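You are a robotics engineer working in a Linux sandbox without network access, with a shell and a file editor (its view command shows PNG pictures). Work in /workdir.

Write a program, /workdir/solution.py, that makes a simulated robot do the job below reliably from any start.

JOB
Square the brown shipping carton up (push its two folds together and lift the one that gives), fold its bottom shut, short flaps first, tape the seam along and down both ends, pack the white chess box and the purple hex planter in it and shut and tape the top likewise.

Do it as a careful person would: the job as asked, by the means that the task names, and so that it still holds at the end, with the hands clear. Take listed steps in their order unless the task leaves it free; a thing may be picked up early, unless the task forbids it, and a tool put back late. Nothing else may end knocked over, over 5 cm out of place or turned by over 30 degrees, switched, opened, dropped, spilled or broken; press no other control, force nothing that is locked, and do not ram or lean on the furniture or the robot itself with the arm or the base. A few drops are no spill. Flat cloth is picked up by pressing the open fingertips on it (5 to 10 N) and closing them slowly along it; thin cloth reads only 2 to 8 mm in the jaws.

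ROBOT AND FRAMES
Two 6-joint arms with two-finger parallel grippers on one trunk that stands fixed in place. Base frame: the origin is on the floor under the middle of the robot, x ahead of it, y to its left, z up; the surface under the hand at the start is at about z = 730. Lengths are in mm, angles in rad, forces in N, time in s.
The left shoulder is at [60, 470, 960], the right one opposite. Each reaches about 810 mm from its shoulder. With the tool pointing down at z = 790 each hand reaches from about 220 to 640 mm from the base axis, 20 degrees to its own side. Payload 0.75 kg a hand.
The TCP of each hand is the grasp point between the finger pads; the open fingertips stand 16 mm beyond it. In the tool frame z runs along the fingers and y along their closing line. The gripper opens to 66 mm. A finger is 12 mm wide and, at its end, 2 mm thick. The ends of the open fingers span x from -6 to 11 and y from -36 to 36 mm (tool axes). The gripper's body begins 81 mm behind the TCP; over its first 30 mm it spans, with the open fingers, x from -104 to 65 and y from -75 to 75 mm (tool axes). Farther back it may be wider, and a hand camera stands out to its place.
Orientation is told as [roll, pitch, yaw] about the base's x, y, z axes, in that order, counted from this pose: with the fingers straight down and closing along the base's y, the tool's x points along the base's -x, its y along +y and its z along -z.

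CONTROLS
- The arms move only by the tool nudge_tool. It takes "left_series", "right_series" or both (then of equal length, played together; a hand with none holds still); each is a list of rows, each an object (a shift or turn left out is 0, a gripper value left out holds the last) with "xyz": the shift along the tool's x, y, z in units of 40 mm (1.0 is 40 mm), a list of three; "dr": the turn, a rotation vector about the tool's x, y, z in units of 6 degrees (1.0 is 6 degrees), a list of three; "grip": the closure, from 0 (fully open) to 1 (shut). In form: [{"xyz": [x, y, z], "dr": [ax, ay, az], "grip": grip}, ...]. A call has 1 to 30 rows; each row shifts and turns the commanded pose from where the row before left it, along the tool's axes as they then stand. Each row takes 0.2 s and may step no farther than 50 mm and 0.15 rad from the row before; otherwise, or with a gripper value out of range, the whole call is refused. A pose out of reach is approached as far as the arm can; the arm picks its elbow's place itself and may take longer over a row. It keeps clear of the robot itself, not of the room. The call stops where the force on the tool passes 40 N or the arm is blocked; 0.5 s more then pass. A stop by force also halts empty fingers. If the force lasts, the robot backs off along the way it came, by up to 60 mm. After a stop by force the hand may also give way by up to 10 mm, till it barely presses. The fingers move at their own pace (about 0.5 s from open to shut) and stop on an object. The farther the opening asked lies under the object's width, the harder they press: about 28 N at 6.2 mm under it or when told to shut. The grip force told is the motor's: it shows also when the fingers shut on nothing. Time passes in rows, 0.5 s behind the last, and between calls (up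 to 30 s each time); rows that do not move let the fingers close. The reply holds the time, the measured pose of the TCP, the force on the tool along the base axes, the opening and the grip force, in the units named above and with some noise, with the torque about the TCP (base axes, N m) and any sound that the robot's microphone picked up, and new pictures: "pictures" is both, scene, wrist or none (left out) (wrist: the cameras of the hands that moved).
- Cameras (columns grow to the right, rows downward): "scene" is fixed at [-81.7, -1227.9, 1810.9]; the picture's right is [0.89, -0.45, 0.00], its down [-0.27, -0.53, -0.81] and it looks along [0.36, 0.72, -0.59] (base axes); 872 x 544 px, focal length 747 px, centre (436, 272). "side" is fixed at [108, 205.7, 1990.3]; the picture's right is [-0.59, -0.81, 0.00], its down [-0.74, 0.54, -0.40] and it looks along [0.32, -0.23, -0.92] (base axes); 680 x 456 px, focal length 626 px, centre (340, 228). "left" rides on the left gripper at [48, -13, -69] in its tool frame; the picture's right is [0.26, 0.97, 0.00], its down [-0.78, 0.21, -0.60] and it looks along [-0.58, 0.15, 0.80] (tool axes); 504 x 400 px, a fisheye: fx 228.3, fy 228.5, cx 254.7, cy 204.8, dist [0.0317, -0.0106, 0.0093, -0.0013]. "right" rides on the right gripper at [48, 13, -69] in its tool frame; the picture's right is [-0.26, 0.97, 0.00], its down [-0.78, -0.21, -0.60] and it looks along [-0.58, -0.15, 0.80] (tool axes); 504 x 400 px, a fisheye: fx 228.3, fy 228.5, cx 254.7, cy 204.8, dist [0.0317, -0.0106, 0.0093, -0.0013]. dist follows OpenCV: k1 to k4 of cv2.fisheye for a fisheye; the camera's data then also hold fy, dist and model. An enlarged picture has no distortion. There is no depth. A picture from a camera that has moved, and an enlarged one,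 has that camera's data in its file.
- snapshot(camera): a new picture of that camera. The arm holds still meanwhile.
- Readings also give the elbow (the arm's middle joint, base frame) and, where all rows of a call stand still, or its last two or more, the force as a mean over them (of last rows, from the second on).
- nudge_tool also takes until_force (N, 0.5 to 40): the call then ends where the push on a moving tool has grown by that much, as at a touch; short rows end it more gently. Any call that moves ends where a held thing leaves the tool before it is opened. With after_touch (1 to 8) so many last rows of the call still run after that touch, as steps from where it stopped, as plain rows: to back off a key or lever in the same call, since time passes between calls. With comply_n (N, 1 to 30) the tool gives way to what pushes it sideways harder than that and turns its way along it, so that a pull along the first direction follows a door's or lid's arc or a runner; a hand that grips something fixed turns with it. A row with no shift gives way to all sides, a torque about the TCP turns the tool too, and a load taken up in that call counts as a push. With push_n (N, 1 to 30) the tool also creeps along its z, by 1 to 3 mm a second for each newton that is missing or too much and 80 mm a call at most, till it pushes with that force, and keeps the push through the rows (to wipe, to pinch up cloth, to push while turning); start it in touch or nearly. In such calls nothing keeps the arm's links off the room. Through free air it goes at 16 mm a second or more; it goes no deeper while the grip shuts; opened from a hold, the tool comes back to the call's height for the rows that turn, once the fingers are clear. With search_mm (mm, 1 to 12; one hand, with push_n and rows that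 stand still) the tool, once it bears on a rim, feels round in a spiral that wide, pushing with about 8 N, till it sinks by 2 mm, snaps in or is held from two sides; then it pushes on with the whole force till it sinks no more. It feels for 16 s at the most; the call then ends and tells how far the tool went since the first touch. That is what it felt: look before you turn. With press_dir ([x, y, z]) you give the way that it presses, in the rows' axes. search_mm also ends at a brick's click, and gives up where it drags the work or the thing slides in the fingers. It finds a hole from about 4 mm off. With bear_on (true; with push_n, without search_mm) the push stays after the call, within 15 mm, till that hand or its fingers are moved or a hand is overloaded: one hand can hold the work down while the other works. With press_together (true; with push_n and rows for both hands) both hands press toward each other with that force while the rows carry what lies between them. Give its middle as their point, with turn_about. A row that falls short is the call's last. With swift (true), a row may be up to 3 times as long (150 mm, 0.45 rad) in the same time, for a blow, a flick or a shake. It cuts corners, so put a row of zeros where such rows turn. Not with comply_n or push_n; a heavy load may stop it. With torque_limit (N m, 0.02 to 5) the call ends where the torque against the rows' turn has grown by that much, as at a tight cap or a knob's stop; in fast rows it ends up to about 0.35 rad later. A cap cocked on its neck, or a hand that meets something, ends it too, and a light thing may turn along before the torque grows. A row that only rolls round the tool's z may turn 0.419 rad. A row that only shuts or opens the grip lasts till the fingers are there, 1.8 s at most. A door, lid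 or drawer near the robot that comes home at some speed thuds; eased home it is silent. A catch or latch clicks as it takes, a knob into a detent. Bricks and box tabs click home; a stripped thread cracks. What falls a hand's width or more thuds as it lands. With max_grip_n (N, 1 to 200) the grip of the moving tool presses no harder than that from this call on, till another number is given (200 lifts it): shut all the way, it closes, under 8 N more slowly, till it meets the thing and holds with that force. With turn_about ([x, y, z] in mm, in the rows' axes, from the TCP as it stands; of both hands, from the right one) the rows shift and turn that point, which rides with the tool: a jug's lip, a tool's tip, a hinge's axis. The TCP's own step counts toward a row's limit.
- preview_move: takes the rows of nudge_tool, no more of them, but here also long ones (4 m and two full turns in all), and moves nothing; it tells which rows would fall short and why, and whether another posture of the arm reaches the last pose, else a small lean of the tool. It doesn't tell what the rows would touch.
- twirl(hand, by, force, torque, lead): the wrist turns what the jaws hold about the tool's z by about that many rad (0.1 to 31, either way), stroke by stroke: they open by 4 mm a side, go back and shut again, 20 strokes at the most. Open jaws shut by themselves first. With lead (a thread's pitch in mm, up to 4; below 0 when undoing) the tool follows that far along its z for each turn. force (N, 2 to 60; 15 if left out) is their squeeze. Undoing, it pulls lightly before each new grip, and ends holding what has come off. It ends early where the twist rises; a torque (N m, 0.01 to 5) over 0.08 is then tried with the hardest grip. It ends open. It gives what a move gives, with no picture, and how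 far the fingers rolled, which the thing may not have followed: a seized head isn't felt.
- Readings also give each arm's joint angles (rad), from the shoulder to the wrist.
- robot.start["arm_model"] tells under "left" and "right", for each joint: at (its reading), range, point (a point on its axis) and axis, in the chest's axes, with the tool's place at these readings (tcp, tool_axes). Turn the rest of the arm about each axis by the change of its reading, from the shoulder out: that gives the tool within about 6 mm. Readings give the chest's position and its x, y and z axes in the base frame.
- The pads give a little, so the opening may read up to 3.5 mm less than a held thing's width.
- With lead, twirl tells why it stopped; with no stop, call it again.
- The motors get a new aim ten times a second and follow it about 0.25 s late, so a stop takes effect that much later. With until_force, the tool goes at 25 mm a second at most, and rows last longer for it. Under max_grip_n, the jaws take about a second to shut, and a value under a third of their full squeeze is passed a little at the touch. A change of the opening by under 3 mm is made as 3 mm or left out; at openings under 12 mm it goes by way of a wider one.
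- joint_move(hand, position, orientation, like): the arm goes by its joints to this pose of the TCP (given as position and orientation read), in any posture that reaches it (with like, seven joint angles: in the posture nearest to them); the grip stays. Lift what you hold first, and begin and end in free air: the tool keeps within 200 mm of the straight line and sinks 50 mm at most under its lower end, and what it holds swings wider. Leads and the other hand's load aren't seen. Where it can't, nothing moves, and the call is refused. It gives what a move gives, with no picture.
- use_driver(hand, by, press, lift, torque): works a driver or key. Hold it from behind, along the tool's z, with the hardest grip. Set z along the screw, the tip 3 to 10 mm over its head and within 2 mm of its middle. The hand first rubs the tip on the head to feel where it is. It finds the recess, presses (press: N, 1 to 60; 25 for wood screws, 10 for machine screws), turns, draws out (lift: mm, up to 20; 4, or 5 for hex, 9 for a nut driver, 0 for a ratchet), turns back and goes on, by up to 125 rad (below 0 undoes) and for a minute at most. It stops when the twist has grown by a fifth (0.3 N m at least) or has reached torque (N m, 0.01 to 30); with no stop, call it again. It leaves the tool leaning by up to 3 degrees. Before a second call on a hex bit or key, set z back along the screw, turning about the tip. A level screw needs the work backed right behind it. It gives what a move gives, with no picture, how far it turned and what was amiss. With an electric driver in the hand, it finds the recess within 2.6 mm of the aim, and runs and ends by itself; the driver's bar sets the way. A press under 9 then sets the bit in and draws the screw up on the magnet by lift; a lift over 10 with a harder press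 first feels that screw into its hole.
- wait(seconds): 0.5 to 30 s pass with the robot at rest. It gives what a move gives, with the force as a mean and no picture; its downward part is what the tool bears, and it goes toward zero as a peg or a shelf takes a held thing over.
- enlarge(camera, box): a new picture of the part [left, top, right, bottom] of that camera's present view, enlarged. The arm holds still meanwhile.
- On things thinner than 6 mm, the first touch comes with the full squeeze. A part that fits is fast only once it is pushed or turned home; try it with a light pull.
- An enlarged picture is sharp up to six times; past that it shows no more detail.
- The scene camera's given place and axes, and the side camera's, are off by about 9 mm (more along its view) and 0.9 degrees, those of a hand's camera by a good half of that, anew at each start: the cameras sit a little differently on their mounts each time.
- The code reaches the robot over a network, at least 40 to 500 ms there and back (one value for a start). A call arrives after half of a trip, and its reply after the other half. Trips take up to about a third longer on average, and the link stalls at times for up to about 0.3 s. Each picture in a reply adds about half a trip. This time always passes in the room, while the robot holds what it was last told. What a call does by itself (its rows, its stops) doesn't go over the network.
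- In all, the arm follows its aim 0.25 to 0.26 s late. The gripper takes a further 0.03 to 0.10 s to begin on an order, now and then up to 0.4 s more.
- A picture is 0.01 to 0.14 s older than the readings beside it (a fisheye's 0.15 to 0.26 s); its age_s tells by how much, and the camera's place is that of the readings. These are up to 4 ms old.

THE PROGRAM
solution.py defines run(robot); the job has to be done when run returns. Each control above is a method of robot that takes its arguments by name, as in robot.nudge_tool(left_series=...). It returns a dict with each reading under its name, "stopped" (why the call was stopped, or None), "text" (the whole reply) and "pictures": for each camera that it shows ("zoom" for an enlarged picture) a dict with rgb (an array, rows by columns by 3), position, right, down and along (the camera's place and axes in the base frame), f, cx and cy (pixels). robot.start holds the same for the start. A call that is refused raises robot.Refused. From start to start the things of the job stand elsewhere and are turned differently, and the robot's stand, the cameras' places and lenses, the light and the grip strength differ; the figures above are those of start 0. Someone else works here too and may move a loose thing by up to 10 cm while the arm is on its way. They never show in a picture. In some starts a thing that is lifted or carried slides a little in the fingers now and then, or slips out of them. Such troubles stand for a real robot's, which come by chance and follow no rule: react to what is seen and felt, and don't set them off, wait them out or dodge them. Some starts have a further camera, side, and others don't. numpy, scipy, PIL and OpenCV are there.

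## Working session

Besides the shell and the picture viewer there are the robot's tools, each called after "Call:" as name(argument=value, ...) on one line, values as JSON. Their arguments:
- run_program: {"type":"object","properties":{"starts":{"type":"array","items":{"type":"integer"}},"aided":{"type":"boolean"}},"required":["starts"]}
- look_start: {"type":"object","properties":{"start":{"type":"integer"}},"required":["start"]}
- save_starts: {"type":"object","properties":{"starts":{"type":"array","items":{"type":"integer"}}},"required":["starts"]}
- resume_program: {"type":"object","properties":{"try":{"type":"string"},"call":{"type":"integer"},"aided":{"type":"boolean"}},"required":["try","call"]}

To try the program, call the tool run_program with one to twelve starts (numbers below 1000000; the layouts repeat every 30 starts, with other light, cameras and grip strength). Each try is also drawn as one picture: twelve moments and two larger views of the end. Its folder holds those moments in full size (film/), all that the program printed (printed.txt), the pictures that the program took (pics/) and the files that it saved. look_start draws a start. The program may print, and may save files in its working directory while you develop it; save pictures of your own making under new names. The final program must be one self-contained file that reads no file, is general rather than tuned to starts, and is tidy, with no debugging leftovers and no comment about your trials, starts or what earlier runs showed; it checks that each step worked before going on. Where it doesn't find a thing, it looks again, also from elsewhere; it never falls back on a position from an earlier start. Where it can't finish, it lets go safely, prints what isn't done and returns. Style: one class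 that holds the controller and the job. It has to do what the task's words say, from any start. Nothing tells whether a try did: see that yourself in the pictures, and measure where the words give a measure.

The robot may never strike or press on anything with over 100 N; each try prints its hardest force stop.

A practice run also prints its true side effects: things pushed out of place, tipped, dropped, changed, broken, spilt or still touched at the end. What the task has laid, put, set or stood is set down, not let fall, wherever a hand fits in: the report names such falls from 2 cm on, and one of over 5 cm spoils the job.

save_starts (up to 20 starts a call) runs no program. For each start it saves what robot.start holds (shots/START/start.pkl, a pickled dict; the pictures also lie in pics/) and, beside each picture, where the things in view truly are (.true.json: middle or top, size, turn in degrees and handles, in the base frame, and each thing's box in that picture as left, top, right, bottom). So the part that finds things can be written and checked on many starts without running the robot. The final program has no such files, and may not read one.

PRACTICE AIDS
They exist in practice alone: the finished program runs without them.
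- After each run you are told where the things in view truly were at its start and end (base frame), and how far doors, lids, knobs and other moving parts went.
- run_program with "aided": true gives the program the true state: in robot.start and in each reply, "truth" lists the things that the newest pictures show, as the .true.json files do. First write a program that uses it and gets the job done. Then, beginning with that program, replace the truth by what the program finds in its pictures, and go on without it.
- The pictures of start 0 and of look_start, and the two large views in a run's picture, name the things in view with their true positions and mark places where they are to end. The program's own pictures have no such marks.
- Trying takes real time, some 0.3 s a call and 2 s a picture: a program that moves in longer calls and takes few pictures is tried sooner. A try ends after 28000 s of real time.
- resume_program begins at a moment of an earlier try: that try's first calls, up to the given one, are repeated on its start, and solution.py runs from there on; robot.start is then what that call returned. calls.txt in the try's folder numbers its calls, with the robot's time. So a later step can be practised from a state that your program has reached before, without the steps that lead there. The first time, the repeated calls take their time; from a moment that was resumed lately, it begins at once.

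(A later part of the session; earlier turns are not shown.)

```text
truly, at the start (base frame, mm): white chess box middle [421.0, 58.0, 749.0], turned 5.0 degrees; brown shipping carton inside top [475.0, -246.0, 803.0], turned 144.0 degrees; purple hex planter middle [462.0, 201.0, 751.0], turned 105.0 degrees; brown shipping carton back top flap middle [285.0, -271.0, 741.0], turned to 0.0 degrees (shut 90.0, open 0.0); brown shipping carton front top flap middle [398.0, -353.0, 732.0], turned to 0.0 degrees (shut 90.0, open 0.0); brown shipping carton left top flap middle [429.0, -370.0, 738.0], turned to 0.0 degrees (shut 90.0, open 0.0); brown shipping carton back wall middle [335.0, -201.0, 741.0], turned to 178.0 degrees (shut 90.0, open 0.0); brown shipping carton right top flap middle [258.0, -247.0, 734.0], turned to -0.0 degrees (shut 90.0, open 0.0); brown shipping carton left wall middle [477.0, -303.0, 738.0], turned to 2.0 degrees (shut 90.0, open 0.0); brown shipping carton right wall middle [306.0, -180.0, 734.0], turned to 2.0 degrees (shut 90.0, open 0.0); brown shipping carton back bottom flap middle [385.0, -131.0, 741.0], turned to 0.0 degrees (shut 90.0, open 0.0); brown shipping carton front bottom flap middle [499.0, -212.0, 732.0], turned to 0.0 degrees (shut 90.0, open 0.0); brown shipping carton left bottom flap middle [525.0, -236.0, 738.0], turned to 0.0 degrees (shut 90.0, open 0.0)
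truly, at the end (base frame, mm): brown shipping carton middle [427.0, -33.0, 782.0], turned -128.0 degrees; white chess box middle [212.0, 273.0, 749.0], turned 90.0 degrees; purple hex planter middle [508.0, 203.0, 751.0], turned 102.0 degrees; brown shipping carton right top flap middle [303.0, -75.0, 865.0], turned to -0.0 degrees (shut 90.0, open 0.0); brown shipping carton left top flap middle [435.0, 93.0, 865.0], turned to -0.0 degrees (shut 90.0, open 0.0)
truly, parts that move: brown shipping carton back top flap turns from 90 (shut) to 0 (open) degrees: 0 at the start, -9.2 to 5.9 on the way, -0.2 at the end; brown shipping carton front top flap turns from 90 (shut) to 0 (open) degrees: 0 at the start, -5.3 to 9.8 on the way, 1.4 at the end; brown shipping carton left top flap turns from 90 (shut) to 0 (open) degrees: 0 at the start, 0 to 0 on the way, -0 at the end; brown shipping carton back wall turns from 90 (shut) to 0 (open) degrees: 178 at the start, 45 to 178 on the way, 92.6 at the end; brown shipping carton right top flap turns from 90 (shut) to 0 (open) degrees: -0 at the start, -0.1 to -0 on the way, -0 at the end; brown shipping carton left wall turns from 90 (shut) to 0 (open) degrees: 2 at the start, 2 to 135 on the way, 87.4 at the end; brown shipping carton right wall turns from 90 (shut) to 0 (open) degrees: 2 at the start, 2 to 135 on the way, 87.4 at the end; brown shipping carton back bottom flap turns from 90 (shut) to 0 (open) degrees: 0 at the start, -2.8 to 90.8 on the way, 90.6 at the end
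Not done: packing it, turning it to the gun, shutting and taping its top (the left hand has no posture for the next move).

start 25: the program ran to its end; ended at 1413 s after 875 calls; force stops 0; side effects: none; picture: runs/092_start25/film.png
truly, at the start (base frame, mm): white chess box middle [415.0, 59.0, 749.0], turned -110.0 degrees; brown shipping carton inside top [466.0, -158.0, 803.0], turned -140.0 degrees; purple hex planter middle [538.0, 141.0, 751.0], turned -96.0 degrees; brown shipping carton back bottom flap middle [332.0, -216.0, 741.0], turned to 0.0 degrees (shut 90.0, open 0.0); brown shipping carton back wall middle [387.0, -282.0, 741.0], turned to 178.0 degrees (shut 90.0, open 0.0); brown shipping carton right bottom flap middle [307.0, -242.0, 734.0], turned to -0.0 degrees (shut 90.0, open 0.0); brown shipping carton right wall middle [360.0, -305.0, 734.0], turned to 2.0 degrees (shut 90.0, open 0.0); brown shipping carton front bottom flap middle [439.0, -126.0, 732.0], turned to 0.0 degrees (shut 90.0, open 0.0); brown shipping carton back top flap middle [443.0, -348.0, 741.0], turned to 0.0 degrees (shut 90.0, open 0.0); brown shipping carton left bottom flap middle [468.0, -107.0, 738.0], turned to 0.0 degrees (shut 90.0, open 0.0); brown shipping carton right top flap middle [414.0, -368.0, 734.0], turned to -0.0 degrees (shut 90.0, open 0.0); brown shipping carton left wall middle [521.0, -170.0, 738.0], turned to 2.0 degrees (shut 90.0, open 0.0); brown shipping carton front top flap middle [550.0, -258.0, 732.0], turned to 0.0 degrees (shut 90.0, open 0.0); brown shipping carton left top flap middle [574.0, -233.0, 738.0], turned to 0.0 degrees (shut 90.0, open 0.0)
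truly, at the end (base frame, mm): brown shipping carton middle [393.0, -61.0, 782.0], turned -37.0 degrees; white chess box middle [355.0, -114.0, 752.0], turned 53.0 degrees; brown shipping carton inside top [350.0, -119.0, 738.0], turned -37.0 degrees; purple hex planter middle [381.0, -87.0, 793.0], turned 23.0 degrees; brown shipping carton back top flap middle [333.0, -151.0, 833.0], turned to 90.3 degrees (shut 90.0, open 0.0); brown shipping carton right top flap middle [409.0, -164.0, 825.0], turned to 96.3 degrees (shut 90.0, open 0.0); brown shipping carton back wall middle [311.0, -179.0, 782.0], turned to 92.5 degrees (shut 90.0, open 0.0); brown shipping carton right wall middle [438.0, -184.0, 782.0], turned to 87.5 degrees (shut 90.0, open 0.0); brown shipping carton front top flap middle [372.0, -90.0, 833.0], turned to 90.6 degrees (shut 90.0, open 0.0); brown shipping carton back bottom flap middle [333.0, -151.0, 732.0], turned to 90.0 degrees (shut 90.0, open 0.0)
truly, parts that move: brown shipping carton back bottom flap turns from 90 (shut) to 0 (open) degrees: 0 at the start, -1.1 to 90.9 on the way, 90 at the end; brown shipping carton back wall turns from 90 (shut) to 0 (open) degrees: 178 at the start, 45 to 178 on the way, 92.5 at the end; brown shipping carton right bottom flap turns from 90 (shut) to 0 (open) degrees: -0 at the start, -0 to 172 on the way, 90.7 at the end; brown shipping carton right wall turns from 90 (shut) to 0 (open) degrees: 2 at the start, 2 to 135 on the way, 87.5 at the end; brown shipping carton front bottom flap turns from 90 (shut) to 0 (open) degrees: 0 at the start, -0.3 to 90.5 on the way, 90 at the end; brown shipping carton back top flap turns from 90 (shut) to 0 (open) degrees: 0 at the start, -3 to 90.4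 on the way, 90.3 at the end; brown shipping carton left bottom flap turns from 90 (shut) to 0 (open) degrees: 0 at the start, 0 to 172 on the way, 91.3 at the end; brown shipping carton right top flap turns from 90 (shut) to 0 (open) degrees: -0 at the start, -0.4 to 172 on the way, 96.3 at the end
The carton is packed, shut and taped.

start 26: the program ran to its end; ended at 1243 s after 805 calls; force stops 0; side effects: none; picture: runs/092_start26/film.png
truly, at the start (base frame, mm): white chess box middle [548.0, 33.0, 749.0], turned 145.0 degrees; brown shipping carton inside top [418.0, -127.0, 803.0], turned -126.0 degrees; purple hex planter middle [521.0, 153.0, 751.0], turned 115.0 degrees; brown shipping carton back bottom flap middle [302.0, -215.0, 741.0], turned to 0.0 degrees (shut 90.0, open 0.0); brown shipping carton left bottom flap middle [408.0, -76.0, 738.0], turned to 0.0 degrees (shut 90.0, open 0.0); brown shipping carton right bottom flap middle [284.0, -246.0, 734.0], turned to -0.0 degrees (shut 90.0, open 0.0); brown shipping carton back wall middle [371.0, -266.0, 741.0], turned to 178.0 degrees (shut 90.0, open 0.0); brown shipping carton front bottom flap middle [384.0, -102.0, 732.0], turned to 0.0 degrees (shut 90.0, open 0.0); brown shipping carton right wall middle [350.0, -295.0, 734.0], turned to 2.0 degrees (shut 90.0, open 0.0); brown shipping carton left wall middle [475.0, -125.0, 738.0], turned to 2.0 degrees (shut 90.0, open 0.0); brown shipping carton back top flap middle [441.0, -317.0, 741.0], turned to 0.0 degrees (shut 90.0, open 0.0); brown shipping carton right top flap middle [417.0, -343.0, 734.0], turned to -0.0 degrees (shut 90.0, open 0.0); brown shipping carton front top flap middle [524.0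, -204.0, 732.0], turned to 0.0 degrees (shut 90.0, open 0.0); brown shipping carton left top flap middle [541.0, -174.0, 738.0], turned to 0.0 degrees (shut 90.0, open 0.0)
truly, at the end (base frame, mm): brown shipping carton middle [411.0, -71.0, 782.0], turned -45.0 degrees; white chess box middle [372.0, -122.0, 753.0], turned -134.0 degrees; purple hex planter middle [391.0, -103.0, 793.0], turned -105.0 degrees; brown shipping carton right top flap middle [412.0, -175.0, 827.0], turned to 93.6 degrees (shut 90.0, open 0.0); brown shipping carton back top flap middle [339.0, -152.0, 833.0], turned to 90.3 degrees (shut 90.0, open 0.0); brown shipping carton right wall middle [438.0, -199.0, 782.0], turned to 87.8 degrees (shut 90.0, open 0.0); brown shipping carton back wall middle [314.0, -177.0, 782.0], turned to 92.2 degrees (shut 90.0, open 0.0); brown shipping carton front top flap middle [386.0, -97.0, 833.0], turned to 90.5 degrees (shut 90.0, open 0.0); brown shipping carton back bottom flap middle [339.0, -152.0, 732.0], turned to 90.0 degrees (shut 90.0, open 0.0)
truly, parts that move: brown shipping carton back bottom flap turns from 90 (shut) to 0 (open) degrees: 0 at the start, -1.7 to 90.7 on the way, 90 at the end; brown shipping carton left bottom flap turns from 90 (shut) to 0 (open) degrees: 0 at the start, 0 to 172 on the way, 89.8 at the end; brown shipping carton right bottom flap turns from 90 (shut) to 0 (open) degrees: -0 at the start, -0 to 172 on the way, 89.9 at the end; brown shipping carton back wall turns from 90 (shut) to 0 (open) degrees: 178 at the start, 45 to 178 on the way, 92.2 at the end; brown shipping carton front bottom flap turns from 90 (shut) to 0 (open) degrees: 0 at the start, -0.1 to 90.4 on the way, 90 at the end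; brown shipping carton right wall turns from 90 (shut) to 0 (open) degrees: 2 at the start, 2 to 135 on the way, 87.8 at the end; brown shipping carton left wall turns from 90 (shut) to 0 (open) degrees: 2 at the start, 2 to 135 on the way, 87.8 at the end; brown shipping carton back top flap turns from 90 (shut) to 0 (open) degrees: 0 at the start, -3.1 to 90.5 on the way, 90.3 at the end
The carton is packed, shut and taped.

start 27: the program ran to its end; ended at 1100 s after 722 calls; force stops 0; side effects: none; picture: runs/092_start27/film.png
truly, at the start (base frame, mm): white chess box middle [467.0, -20.0, 749.0], turned -62.0 degrees; brown shipping carton inside top [478.0, -213.0, 803.0], turned -92.0 degrees; purple hex planter middle [416.0, 125.0, 751.0], turned -123.0 degrees; brown shipping carton back bottom flap middle [431.0, -351.0, 741.0], turned to 0.0 degrees (shut 90.0, open 0.0); brown shipping carton right bottom flap middle [434.0, -386.0, 734.0], turned to -0.0 degrees (shut 90.0, open 0.0); brown shipping carton back wall middle [517.0, -354.0, 741.0], turned to 178.0 degrees (shut 90.0, open 0.0); brown shipping carton right wall middle [516.0, -390.0, 734.0], turned to 2.0 degrees (shut 90.0, open 0.0); brown shipping carton front bottom flap middle [437.0, -211.0, 732.0], turned to 0.0 degrees (shut 90.0, open 0.0); brown shipping carton left bottom flap middle [442.0, -176.0, 738.0], turned to 0.0 degrees (shut 90.0, open 0.0); brown shipping carton back top flap middle [604.0, -358.0, 741.0], turned to 0.0 degrees (shut 90.0, open 0.0); brown shipping carton left wall middle [524.0, -180.0, 738.0], turned to 2.0 degrees (shut 90.0, open 0.0); brown shipping carton right top flap middle [598.0, -393.0, 734.0],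 turned to -0.0 degrees (shut 90.0, open 0.0); brown shipping carton front top flap middle [609.0, -218.0, 732.0], turned to 0.0 degrees (shut 90.0, open 0.0); brown shipping carton left top flap middle [607.0, -183.0, 738.0], turned to 0.0 degrees (shut 90.0, open 0.0)
truly, at the end (base frame, mm): brown shipping carton middle [400.0, -69.0, 782.0], turned -43.0 degrees; white chess box middle [361.0, -117.0, 752.0], turned 46.0 degrees; brown shipping carton inside top [351.0, -121.0, 738.0], turned -43.0 degrees; purple hex planter middle [375.0, -95.0, 793.0], turned 17.0 degrees; brown shipping carton right top flap middle [405.0, -173.0, 827.0], turned to 93.6 degrees (shut 90.0, open 0.0); brown shipping carton back top flap middle [331.0, -152.0, 833.0], turned to 90.3 degrees (shut 90.0, open 0.0); brown shipping carton right wall middle [432.0, -196.0, 782.0], turned to 87.3 degrees (shut 90.0, open 0.0); brown shipping carton back wall middle [307.0, -178.0, 782.0], turned to 92.7 degrees (shut 90.0, open 0.0); blue tape gun middle [595.0, -606.0, 759.0], turned -1.0 degrees; brown shipping carton front top flap middle [376.0, -95.0, 833.0], turned to 90.6 degrees (shut 90.0, open 0.0); brown shipping carton back bottom flap middle [331.0, -152.0, 732.0], turned to 90.0 degrees (shut 90.0, open 0.0)
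truly, parts that move: brown shipping carton back bottom flap turns from 90 (shut) to 0 (open) degrees: 0 at the start, -2.2 to 90.7 on the way, 90 at the end; brown shipping carton right bottom flap turns from 90 (shut) to 0 (open) degrees: -0 at the start, -0 to 172 on the way, 90.5 at the end; brown shipping carton back wall turns from 90 (shut) to 0 (open) degrees: 178 at the start, 45 to 178 on the way, 92.7 at the end; brown shipping carton right wall turns from 90 (shut) to 0 (open) degrees: 2 at the start, 2 to 135 on the way, 87.3 at the end; brown shipping carton front bottom flap turns from 90 (shut) to 0 (open) degrees: 0 at the start, -0.2 to 90.4 on the way, 90 at the end; brown shipping carton left bottom flap turns from 90 (shut) to 0 (open) degrees: 0 at the start, 0 to 172 on the way, 90.1 at the end; brown shipping carton back top flap turns from 90 (shut) to 0 (open) degrees: 0 at the start, -2.7 to 90.4 on the way, 90.3 at the end; brown shipping carton left wall turns from 90 (shut) to 0 (open) degrees: 2 at the start, 2 to 135 on the way, 87.3 at the end
The carton is packed, shut and taped.

start 28: the program ran to its end; ended at 1237 s after 755 calls; force stops 0; side effects: none; picture: runs/092_start28/film.png
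truly, at the start (base frame, mm): brown shipping carton middle [513.0, -162.0, 732.0], turned 162.0 degrees; white chess box middle [327.0, 61.0, 749.0], turned 165.0 degrees; brown shipping carton inside top [526.0, -119.0, 803.0], turned 162.0 degrees; purple hex planter middle [487.0, 167.0, 751.0], turned -96.0 degrees; brown shipping carton back top flap middle [353.0, -200.0, 741.0], turned to 0.0 degrees (shut 90.0, open 0.0); brown shipping carton front top flap middle [486.0, -244.0, 732.0], turned to 0.0 degrees (shut 90.0, open 0.0); brown shipping carton left top flap middle [520.0, -251.0, 738.0], turned to 0.0 degrees (shut 90.0, open 0.0); brown shipping carton right top flap middle [321.0, -186.0, 734.0], turned to -0.0 degrees (shut 90.0, open 0.0); brown shipping carton back wall middle [380.0, -118.0, 741.0], turned to 178.0 degrees (shut 90.0, open 0.0); brown shipping carton left wall middle [546.0, -173.0, 738.0], turned to 2.0 degrees (shut 90.0, open 0.0); brown shipping carton right wall middle [346.0, -107.0, 734.0], turned to 2.0 degrees (shut 90.0, open 0.0); brown shipping carton back bottom flap middle [406.0, -36.0, 741.0], turned to 0.0 degrees (shut 90.0, open 0.0); brown shipping carton front bottom flap middle [539.0, -80.0, 732.0], turned to 0.0 degrees (shut 90.0, open 0.0); brown shipping carton left bottom flap middle [572.0, -94.0, 738.0], turned to 0.0 degrees (shut 90.0, open 0.0); blue tape gun middle [617.0, -535.0, 759.0], turned -16.0 degrees; carton leaflet middle [824.0, -200.0, 863.0], turned -90.0 degrees
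truly, at the end (base frame, mm): brown shipping carton middle [397.0, -71.0, 782.0], turned -40.0 degrees; white chess box middle [359.0, -120.0, 753.0], turned -130.0 degrees; brown shipping carton inside top [351.0, -126.0, 738.0], turned -40.0 degrees; purple hex planter middle [379.0, -101.0, 793.0], turned 19.0 degrees; brown shipping carton right top flap middle [407.0, -175.0, 828.0], turned to 92.1 degrees (shut 90.0, open 0.0); brown shipping carton back top flap middle [333.0, -158.0, 833.0], turned to 90.2 degrees (shut 90.0, open 0.0); brown shipping carton back wall middle [310.0, -185.0, 782.0], turned to 92.6 degrees (shut 90.0, open 0.0); brown shipping carton right wall middle [435.0, -197.0, 782.0], turned to 87.4 degrees (shut 90.0, open 0.0); brown shipping carton front top flap middle [374.0, -99.0, 833.0], turned to 90.6 degrees (shut 90.0, open 0.0); blue tape gun middle [637.0, -541.0, 759.0], turned -17.0 degrees; brown shipping carton back bottom flap middle [333.0, -158.0, 732.0], turned to 90.0 degrees (shut 90.0, open 0.0)
truly, parts that move: brown shipping carton back top flap turns from 90 (shut) to 0 (open) degrees: 0 at the start, -2.4 to 90.4 on the way, 90.2 at the end; brown shipping carton front top flap turns from 90 (shut) to 0 (open) degrees: 0 at the start, -4.6 to 90.8 on the way, 90.6 at the end; brown shipping carton left top flap turns from 90 (shut) to 0 (open) degrees: 0 at the start, 0 to 172 on the way, 98.1 at the end; brown shipping carton right top flap turns from 90 (shut) to 0 (open) degrees: -0 at the start, -0.8 to 172 on the way, 92.1 at the end; brown shipping carton back wall turns from 90 (shut) to 0 (open) degrees: 178 at the start, 45 to 178 on the way, 92.6 at the end; brown shipping carton left wall turns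 from 90 (shut) to 0 (open) degrees: 2 at the start, 2 to 135 on the way, 87.4 at the end; brown shipping carton right wall turns from 90 (shut) to 0 (open) degrees: 2 at the start, 2 to 135 on the way, 87.4 at the end; brown shipping carton back bottom flap turns from 90 (shut) to 0 (open) degrees: 0 at the start, -2.1 to 90.8 on the way, 90 at the end
The carton is packed, shut and taped.

start 29: the program ran to its end; ended at 1446 s after 1001 calls; force stops 0; side effects: none; picture: runs/092_start29/film.png
truly, at the start (base frame, mm): white chess box middle [481.0, 171.0, 749.0], turned 139.0 degrees; brown shipping carton inside top [384.0, -79.0, 803.0], turned -98.0 degrees; purple hex planter middle [409.0, 283.0, 751.0], turned 148.0 degrees; brown shipping carton left bottom flap middle [351.0, -39.0, 738.0], turned to 0.0 degrees (shut 90.0, open 0.0); brown shipping carton front bottom flap middle [342.0, -73.0, 732.0], turned to 0.0 degrees (shut 90.0, open 0.0); brown shipping carton back bottom flap middle [323.0, -212.0, 741.0], turned to 0.0 degrees (shut 90.0, open 0.0); brown shipping carton left wall middle [433.0, -50.0, 738.0], turned to 2.0 degrees (shut 90.0, open 0.0); brown shipping carton right bottom flap middle [322.0, -247.0, 734.0], turned to -0.0 degrees (shut 90.0, open 0.0); brown shipping carton back wall middle [409.0, -223.0, 741.0], turned to 178.0 degrees (shut 90.0, open 0.0); brown shipping carton right wall middle [404.0, -258.0, 734.0], turned to 2.0 degrees (shut 90.0, open 0.0); brown shipping carton left top flap middle [514.0, -61.0, 738.0], turned to 0.0 degrees (shut 90.0, open 0.0); brown shipping carton front top flap middle [513.0, -97.0, 732.0], turned to 0.0 degrees (shut 90.0, open 0.0);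 brown shipping carton back top flap middle [494.0, -235.0, 741.0], turned to 0.0 degrees (shut 90.0, open 0.0); brown shipping carton right top flap middle [486.0, -270.0, 734.0], turned to -0.0 degrees (shut 90.0, open 0.0)
truly, at the end (base frame, mm): brown shipping carton middle [403.0, -76.0, 782.0], turned -42.0 degrees; white chess box middle [366.0, -126.0, 753.0], turned -133.0 degrees; brown shipping carton inside top [354.0, -129.0, 738.0], turned -42.0 degrees; purple hex planter middle [381.0, -103.0, 793.0], turned -41.0 degrees; brown shipping carton right top flap middle [408.0, -181.0, 827.0], turned to 93.2 degrees (shut 90.0, open 0.0); brown shipping carton back top flap middle [335.0, -160.0, 833.0], turned to 90.2 degrees (shut 90.0, open 0.0); brown shipping carton back wall middle [311.0, -187.0, 782.0], turned to 92.6 degrees (shut 90.0, open 0.0); brown shipping carton right wall middle [436.0, -203.0, 782.0], turned to 87.4 degrees (shut 90.0, open 0.0); blue tape gun middle [604.0, -485.0, 759.0], turned 6.0 degrees; brown shipping carton front top flap middle [379.0, -103.0, 833.0], turned to 90.5 degrees (shut 90.0, open 0.0); brown shipping carton back bottom flap middle [335.0, -160.0, 732.0], turned to 90.0 degrees (shut 90.0, open 0.0)
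truly, parts that move: brown shipping carton left bottom flap turns from 90 (shut) to 0 (open) degrees: 0 at the start, 0 to 172 on the way, 91.4 at the end; brown shipping carton front bottom flap turns from 90 (shut) to 0 (open) degrees: 0 at the start, -0.8 to 90.5 on the way, 90 at the end; brown shipping carton back bottom flap turns from 90 (shut) to 0 (open) degrees: 0 at the start, -2.1 to 90.8 on the way, 90 at the end; brown shipping carton left wall turns from 90 (shut) to 0 (open) degrees: 2 at the start, 2 to 135 on the way, 87.4 at the end; brown shipping carton right bottom flap turns from 90 (shut) to 0 (open) degrees: -0 at the start, -0 to 172 on the way, 90.7 at the end; brown shipping carton back wall turns from 90 (shut) to 0 (open) degrees: 178 at the start, 45 to 178 on the way, 92.6 at the end; brown shipping carton right wall turns from 90 (shut) to 0 (open) degrees: 2 at the start, 2 to 135 on the way, 87.4 at the end; brown shipping carton left top flap turns from 90 (shut) to 0 (open) degrees: 0 at the start, 0 to 172 on the way, 96.3 at the end
The carton is packed, shut and taped.
```

```bash
cd /workdir; cp -r src src_092; tools/sum 092 | cut -c1-900
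```

```text
15: <0@47> <1@85> L-1.4 L-2.0 L-0.9 L-1.6 L-1.2 L11.4 <2@223> <3@242> f0 f1 f2 f3 fo@295 heldB[94 98 89 91] gu@329 R3/5 R12/13 snap R4/4 tape0.8 <4@470> <5@510> ch@544 pl@573 <6@580> <7@598> f0 f1 f3 f2 fo@651 heldT[94 93 90 90] gu@687 R3/5 R12/14 snap R3/5 tape0.7 <8@834> end1424
     The carton is packed, shut and taped.
16: <0@47> <1@85> L11.9 <2@126> <3@142> f0 f1 f2 f3 fo@196 heldB[95 96 89 90] gu@228 R3/4 R12/23 snap R3/4 tape1.0 <4@393> <5@434> ch@469 pl@506 <6@513> <7@528> f0 f1 f3 f2 fo@581 heldT[94 94 90 90] gu@615 R3/5 R12/18 snap R3/7 tape1.0 <8@778> end1332
     The carton is packed, shut and taped.
17: <0@47> no-plant <1@100> L-6.2 STOP256(the force on the tool ) L11.6 <2@179> <3@195> f0 f1 f2 f3 fo@247 heldB[95 97 89 91] gu@280 R3/4 R12/15 snap R3/5 tape1.0 <4@422> <5@465> ch@502 pl@540 <6@547> <7@563> f0 f1 f3 f2 fo@621 heldT[98 96 91 90] gu@659 R3/4 R12/14 snap R3/5 tape0.9 <8@802> end1339
     The carton is packed, shut and taped.
18: <0@47> <1@95> L11.6 <2@124> <3@140> f0 f1 f2 f3 fo@194 heldB[93 95 89 90] gu@229 R3/4 R12/13 snap R3/4 tape0.8 <4@362> <5@400> ch@434 pl@468 <6@475> <7@490> f0 f1 f3 f2 fo@540 heldT[91 91 90 89] gu@578 R3/4 R12/16 snap R3/4 tape0.5 <8@724> end1177
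     The carton is packed, shut and taped.
20: <0@47> <1@84> L-0.7 L-0.4 L5.1 L-5.5 L-4.8 L-1.0 L-10.0 L-7.8 L-7.4 L-3.1 L-5.4 L-6.5 L0.3 !!RuntimeError: the flat carton doesn't open end819
     Not done: squaring the carton, standing it up, shutting and taping its bottom, turning it over, packing it, turning it to the gun, shutting and taping its top (the flat carton doesn't open).
23: <0@47> <1@85> L0.6 L12.4 <2@142> <3@158> f0 f0 f1 f2 f3 fo@227 heldB[96 96 89 90] STOP448(the held thing left th) SLIP tape gun [ 645.75 -585.3   821.69] 452.4 tape-0.0 fo@288 heldB[96 100 88 91] gu@323 R3/4 R12/28 snap R3/5 tape0.9 <4@504> <5@544> no-chess no-chess no-chess no-chess ch@624 pl@659 <6@666> <7@681> f0 f1 f1 f3 f2 fo@760 heldT[94 97 90 89] gu@794 R3/4 R12/22 snap R3/4 tape0.8 <8@956> end1542
     The carton is packed, shut and taped.
24: <0@47> <1@119> L12.6 <2@165> <3@182> f0 f1 f2 f3 fo@231 heldB[94 97 89 91] gu@265 R3/4 TAPE an't reach {way.p.round()}") RuntimeError: the right hand can't reach [ 138.   93. 1007.] right hand out of reach, approached as far as the arm can: row 11 (row snap R12/13 tape-0.1 fo@401 heldB[94 99 90 91] gu@434 R3/5 R12/13 snap R4/4 tape0.6 <4@575> <5@615> no-chess !!RuntimeError: the left hand has no posture for the next move end986
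     Not done: packing it, turning it to the gun, shutting and taping its top (the left hand has no posture for the next move).
25: <0@47> <1@106> L0.0 L19.3 L12.3 <2@187> <3@206> f0 f1 f2 f3 fo@256 heldB[94 95 89 90] gu@294 snap R2/13 R3/4 R12/14 snap R3/4 tape0.9 <4@485> <5@525> ch@562 pl@600 <6@607> <7@624> f0 f1 f1 f3 f2 fo@694 heldT[96 96 91 90] gu@731 R3/4 R12/14 snap R3/4 tape0.8 <8@873> end1413
     The carton is packed, shut and taped.
26: <0@47> <1@91> L0.1 L3.1 L12.7 <2@175> <3@191> f0 f1 f2 f3 fo@249 heldB[93 97 89 91] gu@287 R3/4 R12/13 snap R4/5 tape0.9 <4@427> <5@464> ch@500 pl@536 <6@543> <7@559> f0 f1 f1 f3 f2 fo@627 heldT[93 93 90 90] gu@662 R3/4 R12/14 snap R4/5 tape0.8 <8@803> end1243
     The carton is packed, shut and taped.
27: <0@47> <1@84> L11.9 <2@113> <3@129> f0 f1 f2 f3 fo@181 heldB[93 94 89 90] gu@217 R3/5 R12/14 snap R3/4 tape1.0 <4@360> <5@400> ch@438 pl@469 <6@476> <7@491> f0 f1 f3 f2 fo@541 heldT[94 94 90 90] gu@577 R3/5 R12/14 snap R3/4 tape1.0 <8@720> end1099
     The carton is packed, shut and taped.
28: <0@47> <1@111> L11.9 <2@140> <3@156> f0 f1 f2 f3 fo@207 heldB[93 93 89 90] gu@241 R3/5 R12/13 snap R3/5 tape1.0 <4@386> <5@427> ch@463 pl@500 <6@507> <7@523> f0 f1 f3 f2 fo@581 heldT[94 92 90 90] gu@618 R3/5 R12/13 snap R3/4 tape0.9 <8@753> end1237
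     The carton is packed, shut and taped.
29: <0@47> <1@88> L12.7 <2@127> <3@143> f0 f1 f2 f3 fo@193 heldB[94 94 89 90] gu@231 snap R2/13 R3/5 TAPE an't reach {way.p.round()}") RuntimeError: the right hand can't reach [ 136.  101. 1018.] snap R12/13 tape0.0 fo@413 heldB[94 99 90 91] gu@448 R3/4 R12/14 R2/9 R2/3 snap R3/4 tape0.9 <4@635> <5@675> ch@711 pl@743 <6@750> <7@766> f0 f1 f3 f2 fo@819 heldT[92 93 90 90] gu@857 R3/5 R12/14 snap R3/5 tape0.8 <8@999> end1446
     The carton is packed, shut and taped.
```

```bash
cd /workdir; grep -n -B22 -A14 "^TAPE" runs/092_start24/log.txt | cut -c1-210
```

```text
59-touch rol(-122,0,-46) err(-2,0,-4) lag(5,-1,1) tr(-4,-2,2) F0.4 g-57 ax1 c(2,-2) B[94 100 89 91] t54 R0
60--157 rol(-123,0,-45) err(-2,1,-5) lag(4,-2,-2) tr(-7,-3,1) F3.2 g-56 ax0 c(2,-2) B[94 100 89 91] t54 R1
61--157 rol(-122,-1,-45) err(-3,1,-4) lag(4,-2,-1) tr(-8,-4,1) F3.1 g-56 ax1 c(2,-2) B[94 100 89 91] t54 R1
62--142 rol(-122,2,-25) err(-2,-2,-5) lag(5,-1,-4) tr(-9,-5,-1) F2.8 g-56 ax1 c(2,-2) B[94 100 89 91] t54 R2
63--125 rol(-122,-1,-9) err(-3,0,-6) lag(5,0,-2) tr(-10,-5,-2) F2.6 g-57 ax1 c(2,-2) B[94 100 89 91] t54 R3
64-  gun 0.88/102 p(-80,-26,25) tilt54 err(2,5,0) rot(0,0,-1) lag(1,1,7)
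65-  carton 0.75/51 at(339,-119,851) az-45 w88 (99,92,88,88)(0,0,0,0) err(3,0,0) -1.3 true w88 B[94 100 89 91] T[-0 -0 4 -3]
66-touch rol(-102,3,16) err(-6,-1,-1) lag(3,-2,-5) tr(0,10,7) g11 ax0 c(2,-2) B[94 100 89 91] t54 R0
67--103 rol(-98,1,12) err(-6,0,-2) lag(-1,-1,-2) tr(-1,10,7) g10 ax1 c(2,-2) B[94 101 90 91] t54 R1
68--103 rol(-97,0,12) err(-7,1,-2) lag(-1,-1,-2) tr(-1,9,7) g10 ax1 c(2,-2) B[94 102 90 91] t54 R1
69--86 rol(-83,1,12) err(-7,-1,-2) lag(2,0,-2) tr(0,9,7) g10 ax1 c(2,-2) B[94 103 90 91] t54 R2
70--68 rol(-62,1,12) err(-6,0,-1) lag(-2,0,-2) tr(-2,9,7) g10 ax1 c(2,-2) B[94 103 90 91] t54 R3
71--50 rol(-46,4,11) err(-7,1,0) lag(0,-4,-2) tr(-1,7,7) g9 ax1 c(2,-2) B[94 103 90 91] t53 R4
72--33 rol(-26,3,11) err(-9,1,-1) lag(-1,-3,-2) tr(-2,5,7) g9 ax1 c(2,-2) B[94 103 90 91] t53 R5
73--16 rol(-9,0,11) err(-7,1,-1) lag(-2,0,-2) tr(-3,5,7) g9 ax1 c(2,-2) B[94 103 90 91] t53 R6
74-2 rol(11,-1,11) err(-9,2,-1) lag(0,0,-2) tr(-3,5,7) g9 ax1 c(1,-1) B[94 102 90 91] t53 R7
75-20 rol(27,-1,11) err(-8,3,0) lag(0,-1,-2) tr(-3,4,7) g9 ax1 c(0,-1) B[94 102 90 91] t54 R8
76-37 rol(45,-1,11) err(-7,3,-1) lag(0,0,-2) tr(-3,4,7) g9 ax1 c(0,-1) B[94 102 90 91] t53 R9
77-54 rol(62,-2,11) err(-9,3,0) lag(0,0,-2) tr(-3,4,7) g9 ax1 c(0,0) B[94 102 90 91] t54 R10
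78-72 rol(82,-1,12) err(-9,3,-1) lag(-1,1,-2) tr(-3,4,7) g8 ax1 c(0,0) B[94 102 90 91] t54 R11
79-90 rol(97,-2,11) err(-6,4,-1) lag(-1,0,-2) tr(-3,4,7) g9 ax1 c(0,0) B[94 102 90 91] t54 R12
80-  gun 0.70/62 p(-80,-26,24) tilt54 err(2,4,-5) rot(0,1,-1) lag(-1,1,-2)
81:TAPE an't reach {way.p.round()}")
82-RuntimeError: the right hand can't reach [ 138.   93. 1007.]
83-
84-    right hand out of reach, approached as far as the arm can: row 11 (row 11: the arm would meet the robot's body; short by 15.0 mm and 0.087 rad) t=557.8
85-    heard: snap t=557.8
86-  carton 0.78/548 at(340,-116,854) az-43 w88 (99,92,88,88)(0,0,0,0) err(2,1,2) -0.2 true w88 B[94 99 90 91] T[? -0 1 ?]
87-   tape [ 1.1  1.1  1.1  1.2  1.2  1.2  1.2  1.2  1.1  1.1  1.2  1.2  1.2  1.2  1.2 -0.1  0.  -0. ]
88-  carton 0.94/323 at(341,-116,852) az-44 w88 (99,92,88,88)(0,0,0,0) err(2,0,1) -0.6 true w88 B[94 99 90 91] T[-0 -0 1 0]
89-   flap 2 [(10, 70), (21, 130), (44, 186), (81, 243), (85, 255)]
90-  carton 0.97/320 at(341,-116,852) az-44 w88 (99,92,85,88)(0,0,0,0) err(2,0,1) -0.6 true w88 B[94 99 90 91] T[-0 -0 1 0] (5 fits)
91-   flap 3 [(3, 26), (21, 4), (44, 76), (66, 163), (87, 257)]
92-  carton 0.98/320 at(341,-116,852) az-44 w88 (99,92,85,87)(0,0,0,0) err(2,0,1) -0.6 true w88 B[94 99 90 91] T[-0 -0 1 0] (5 fits)
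93-   flap 2 [(10, 59), (21, 121), (45, 189), (81, 244), (85, 257)]
94-  carton 0.98/320 at(341,-116,852) az-44 w88 (99,92,85,87)(0,0,0,0) err(2,0,1) -0.6 true w88 B[94 99 90 91] T[-0 -0 1 0] (5 fits)
95-  locate tape  True at(680,-546) err(-5,-2) -1
```

```bash
cd /workdir; grep -n -B12 -A10 "^TAPE" runs/092_start29/log.txt | cut -c1-210; grep -n "locate" runs/092_start24/log.txt | cut -c1-100
```

```text
87--33 rol(-27,-1,11) err(-5,0,0) lag(-3,1,-2) tr(0,10,5) g9 ax1 c(1,0) B[94 105 90 91] t51 R5
88--16 rol(-12,4,11) err(-5,0,-1) lag(0,-3,-1) tr(1,8,5) g9 ax1 c(1,0) B[94 105 90 91] t51 R6
89-2 rol(9,4,12) err(-4,-2,-2) lag(0,0,-1) tr(1,8,5) g10 ax1 c(-3,-2) B[94 104 90 91] t50 R7
90-20 rol(29,2,12) err(-5,0,-1) lag(-1,-1,-2) tr(0,7,5) g9 ax1 c(-3,-2) B[94 104 90 91] t50 R8
91-  gun 0.51/29 p(-90,-27,23) tilt51 err(2,6,-1) rot(-1,-1,-1) lag(1,0,-2)
92-37 rol(45,2,11) err(-6,1,-1) lag(-1,1,-2) tr(0,8,5) g9 ax1 c(-3,-2) B[94 104 90 91] t51 R9
93-  gun 0.53/28 p(-91,-27,23) tilt51 err(3,7,0) rot(-1,0,-1) lag(2,1,-1)
94-54 rol(65,0,11) err(-7,-1,-2) lag(-1,2,-1) tr(-1,9,5) g9 ax1 c(-3,-2) B[94 104 90 91] t51 R10
95-  gun 0.54/28 p(-91,-27,23) tilt51 err(2,6,0) rot(1,0,-1) lag(1,-2,-1)
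96-72 rol(84,2,12) err(-6,0,-1) lag(-3,-1,-1) tr(-3,8,5) g9 ax1 c(-3,-2) B[94 104 90 91] t51 R11
97-90 rol(99,2,12) err(-5,-3,0) lag(0,-1,-2) tr(-3,8,5) g9 ax1 c(-3,-2) B[94 104 90 91] t49 R12
98-  gun 0.48/25 p(-96,-27,21) tilt53 err(0,5,-2) rot(0,-1,0) lag(-2,2,-3)
99:TAPE an't reach {way.p.round()}")
100-RuntimeError: the right hand can't reach [ 136.  101. 1018.]
101-
102-    heard: snap t=538.2
103-  carton 0.93/623 at(351,-117,853) az-44 w87 (101,93,88,88)(0,0,0,0) err(0,0,2) -0.1 true w87 B[94 99 90 91] T[? -0 1 ?]
104-   tape [ 1.1  1.1  1.1  1.1  1.1  1.1  1.1  1.1  1.1  1.1  1.1  1.1  1.1  1.1  1.1  0.  -0.  -0. ]
105-  carton 0.93/338 at(352,-116,852) az-43 w87 (101,93,88,88)(0,0,0,0) err(1,1,1) 0.1 true w87 B[94 99 90 91] T[0 -0 1 0]
106-   flap 2 [(8, 104), (18, 169), (43, 243), (83, 254), (86, 252)]
107-  carton 0.95/337 at(352,-116,852) az-43 w87 (101,93,86,88)(0,0,0,0) err(1,1,1) 0.1 true w87 B[94 99 90 91] T[0 -0 1 0] (5 fits)
108-   flap 3 [(13, 1), (26, -14), (47, 121), (67, 154), (85, 248)]
109-  carton 0.96/325 at(352,-116,852) az-43 w87 (101,93,83,85)(0,0,0,0) err(1,1,1) 0.1 true w87 B[94 99 90 91] T[0 -0 1 0] (5 fits)
1:  locate chess True at(425,50) err(4,-8) -1
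2:  locate plant True at(465,192) err(3,-9) -3
3:  locate tape  True at(678,-546) err(-6,-9) -0
6:  locate chess True at(425,51) err(5,0) -0
7:  locate chess True at(289,199) err(6,2) -0
8:  locate plant True at(466,194) err(5,-1) -0
9:  locate plant True at(512,195) err(5,-2) -1
52:  locate tape  True at(678,-546) err(-5,-2) 0
53:  locate tape  True at(677,-547) err(-5,-3) -0
95:  locate tape  True at(680,-546) err(-5,-2) -1
101:  locate tape  True at(680,-547) err(-5,-3) -1
102:  locate tape  True at(679,-547) err(-6,-3) -1
139:  locate tape  True at(680,-548) err(-5,-1) 0
154:  locate chess True at(289,199) err(6,2) -1
155:  locate chess False
156:  locate chess True at(217,268) err(7,2) -1
```

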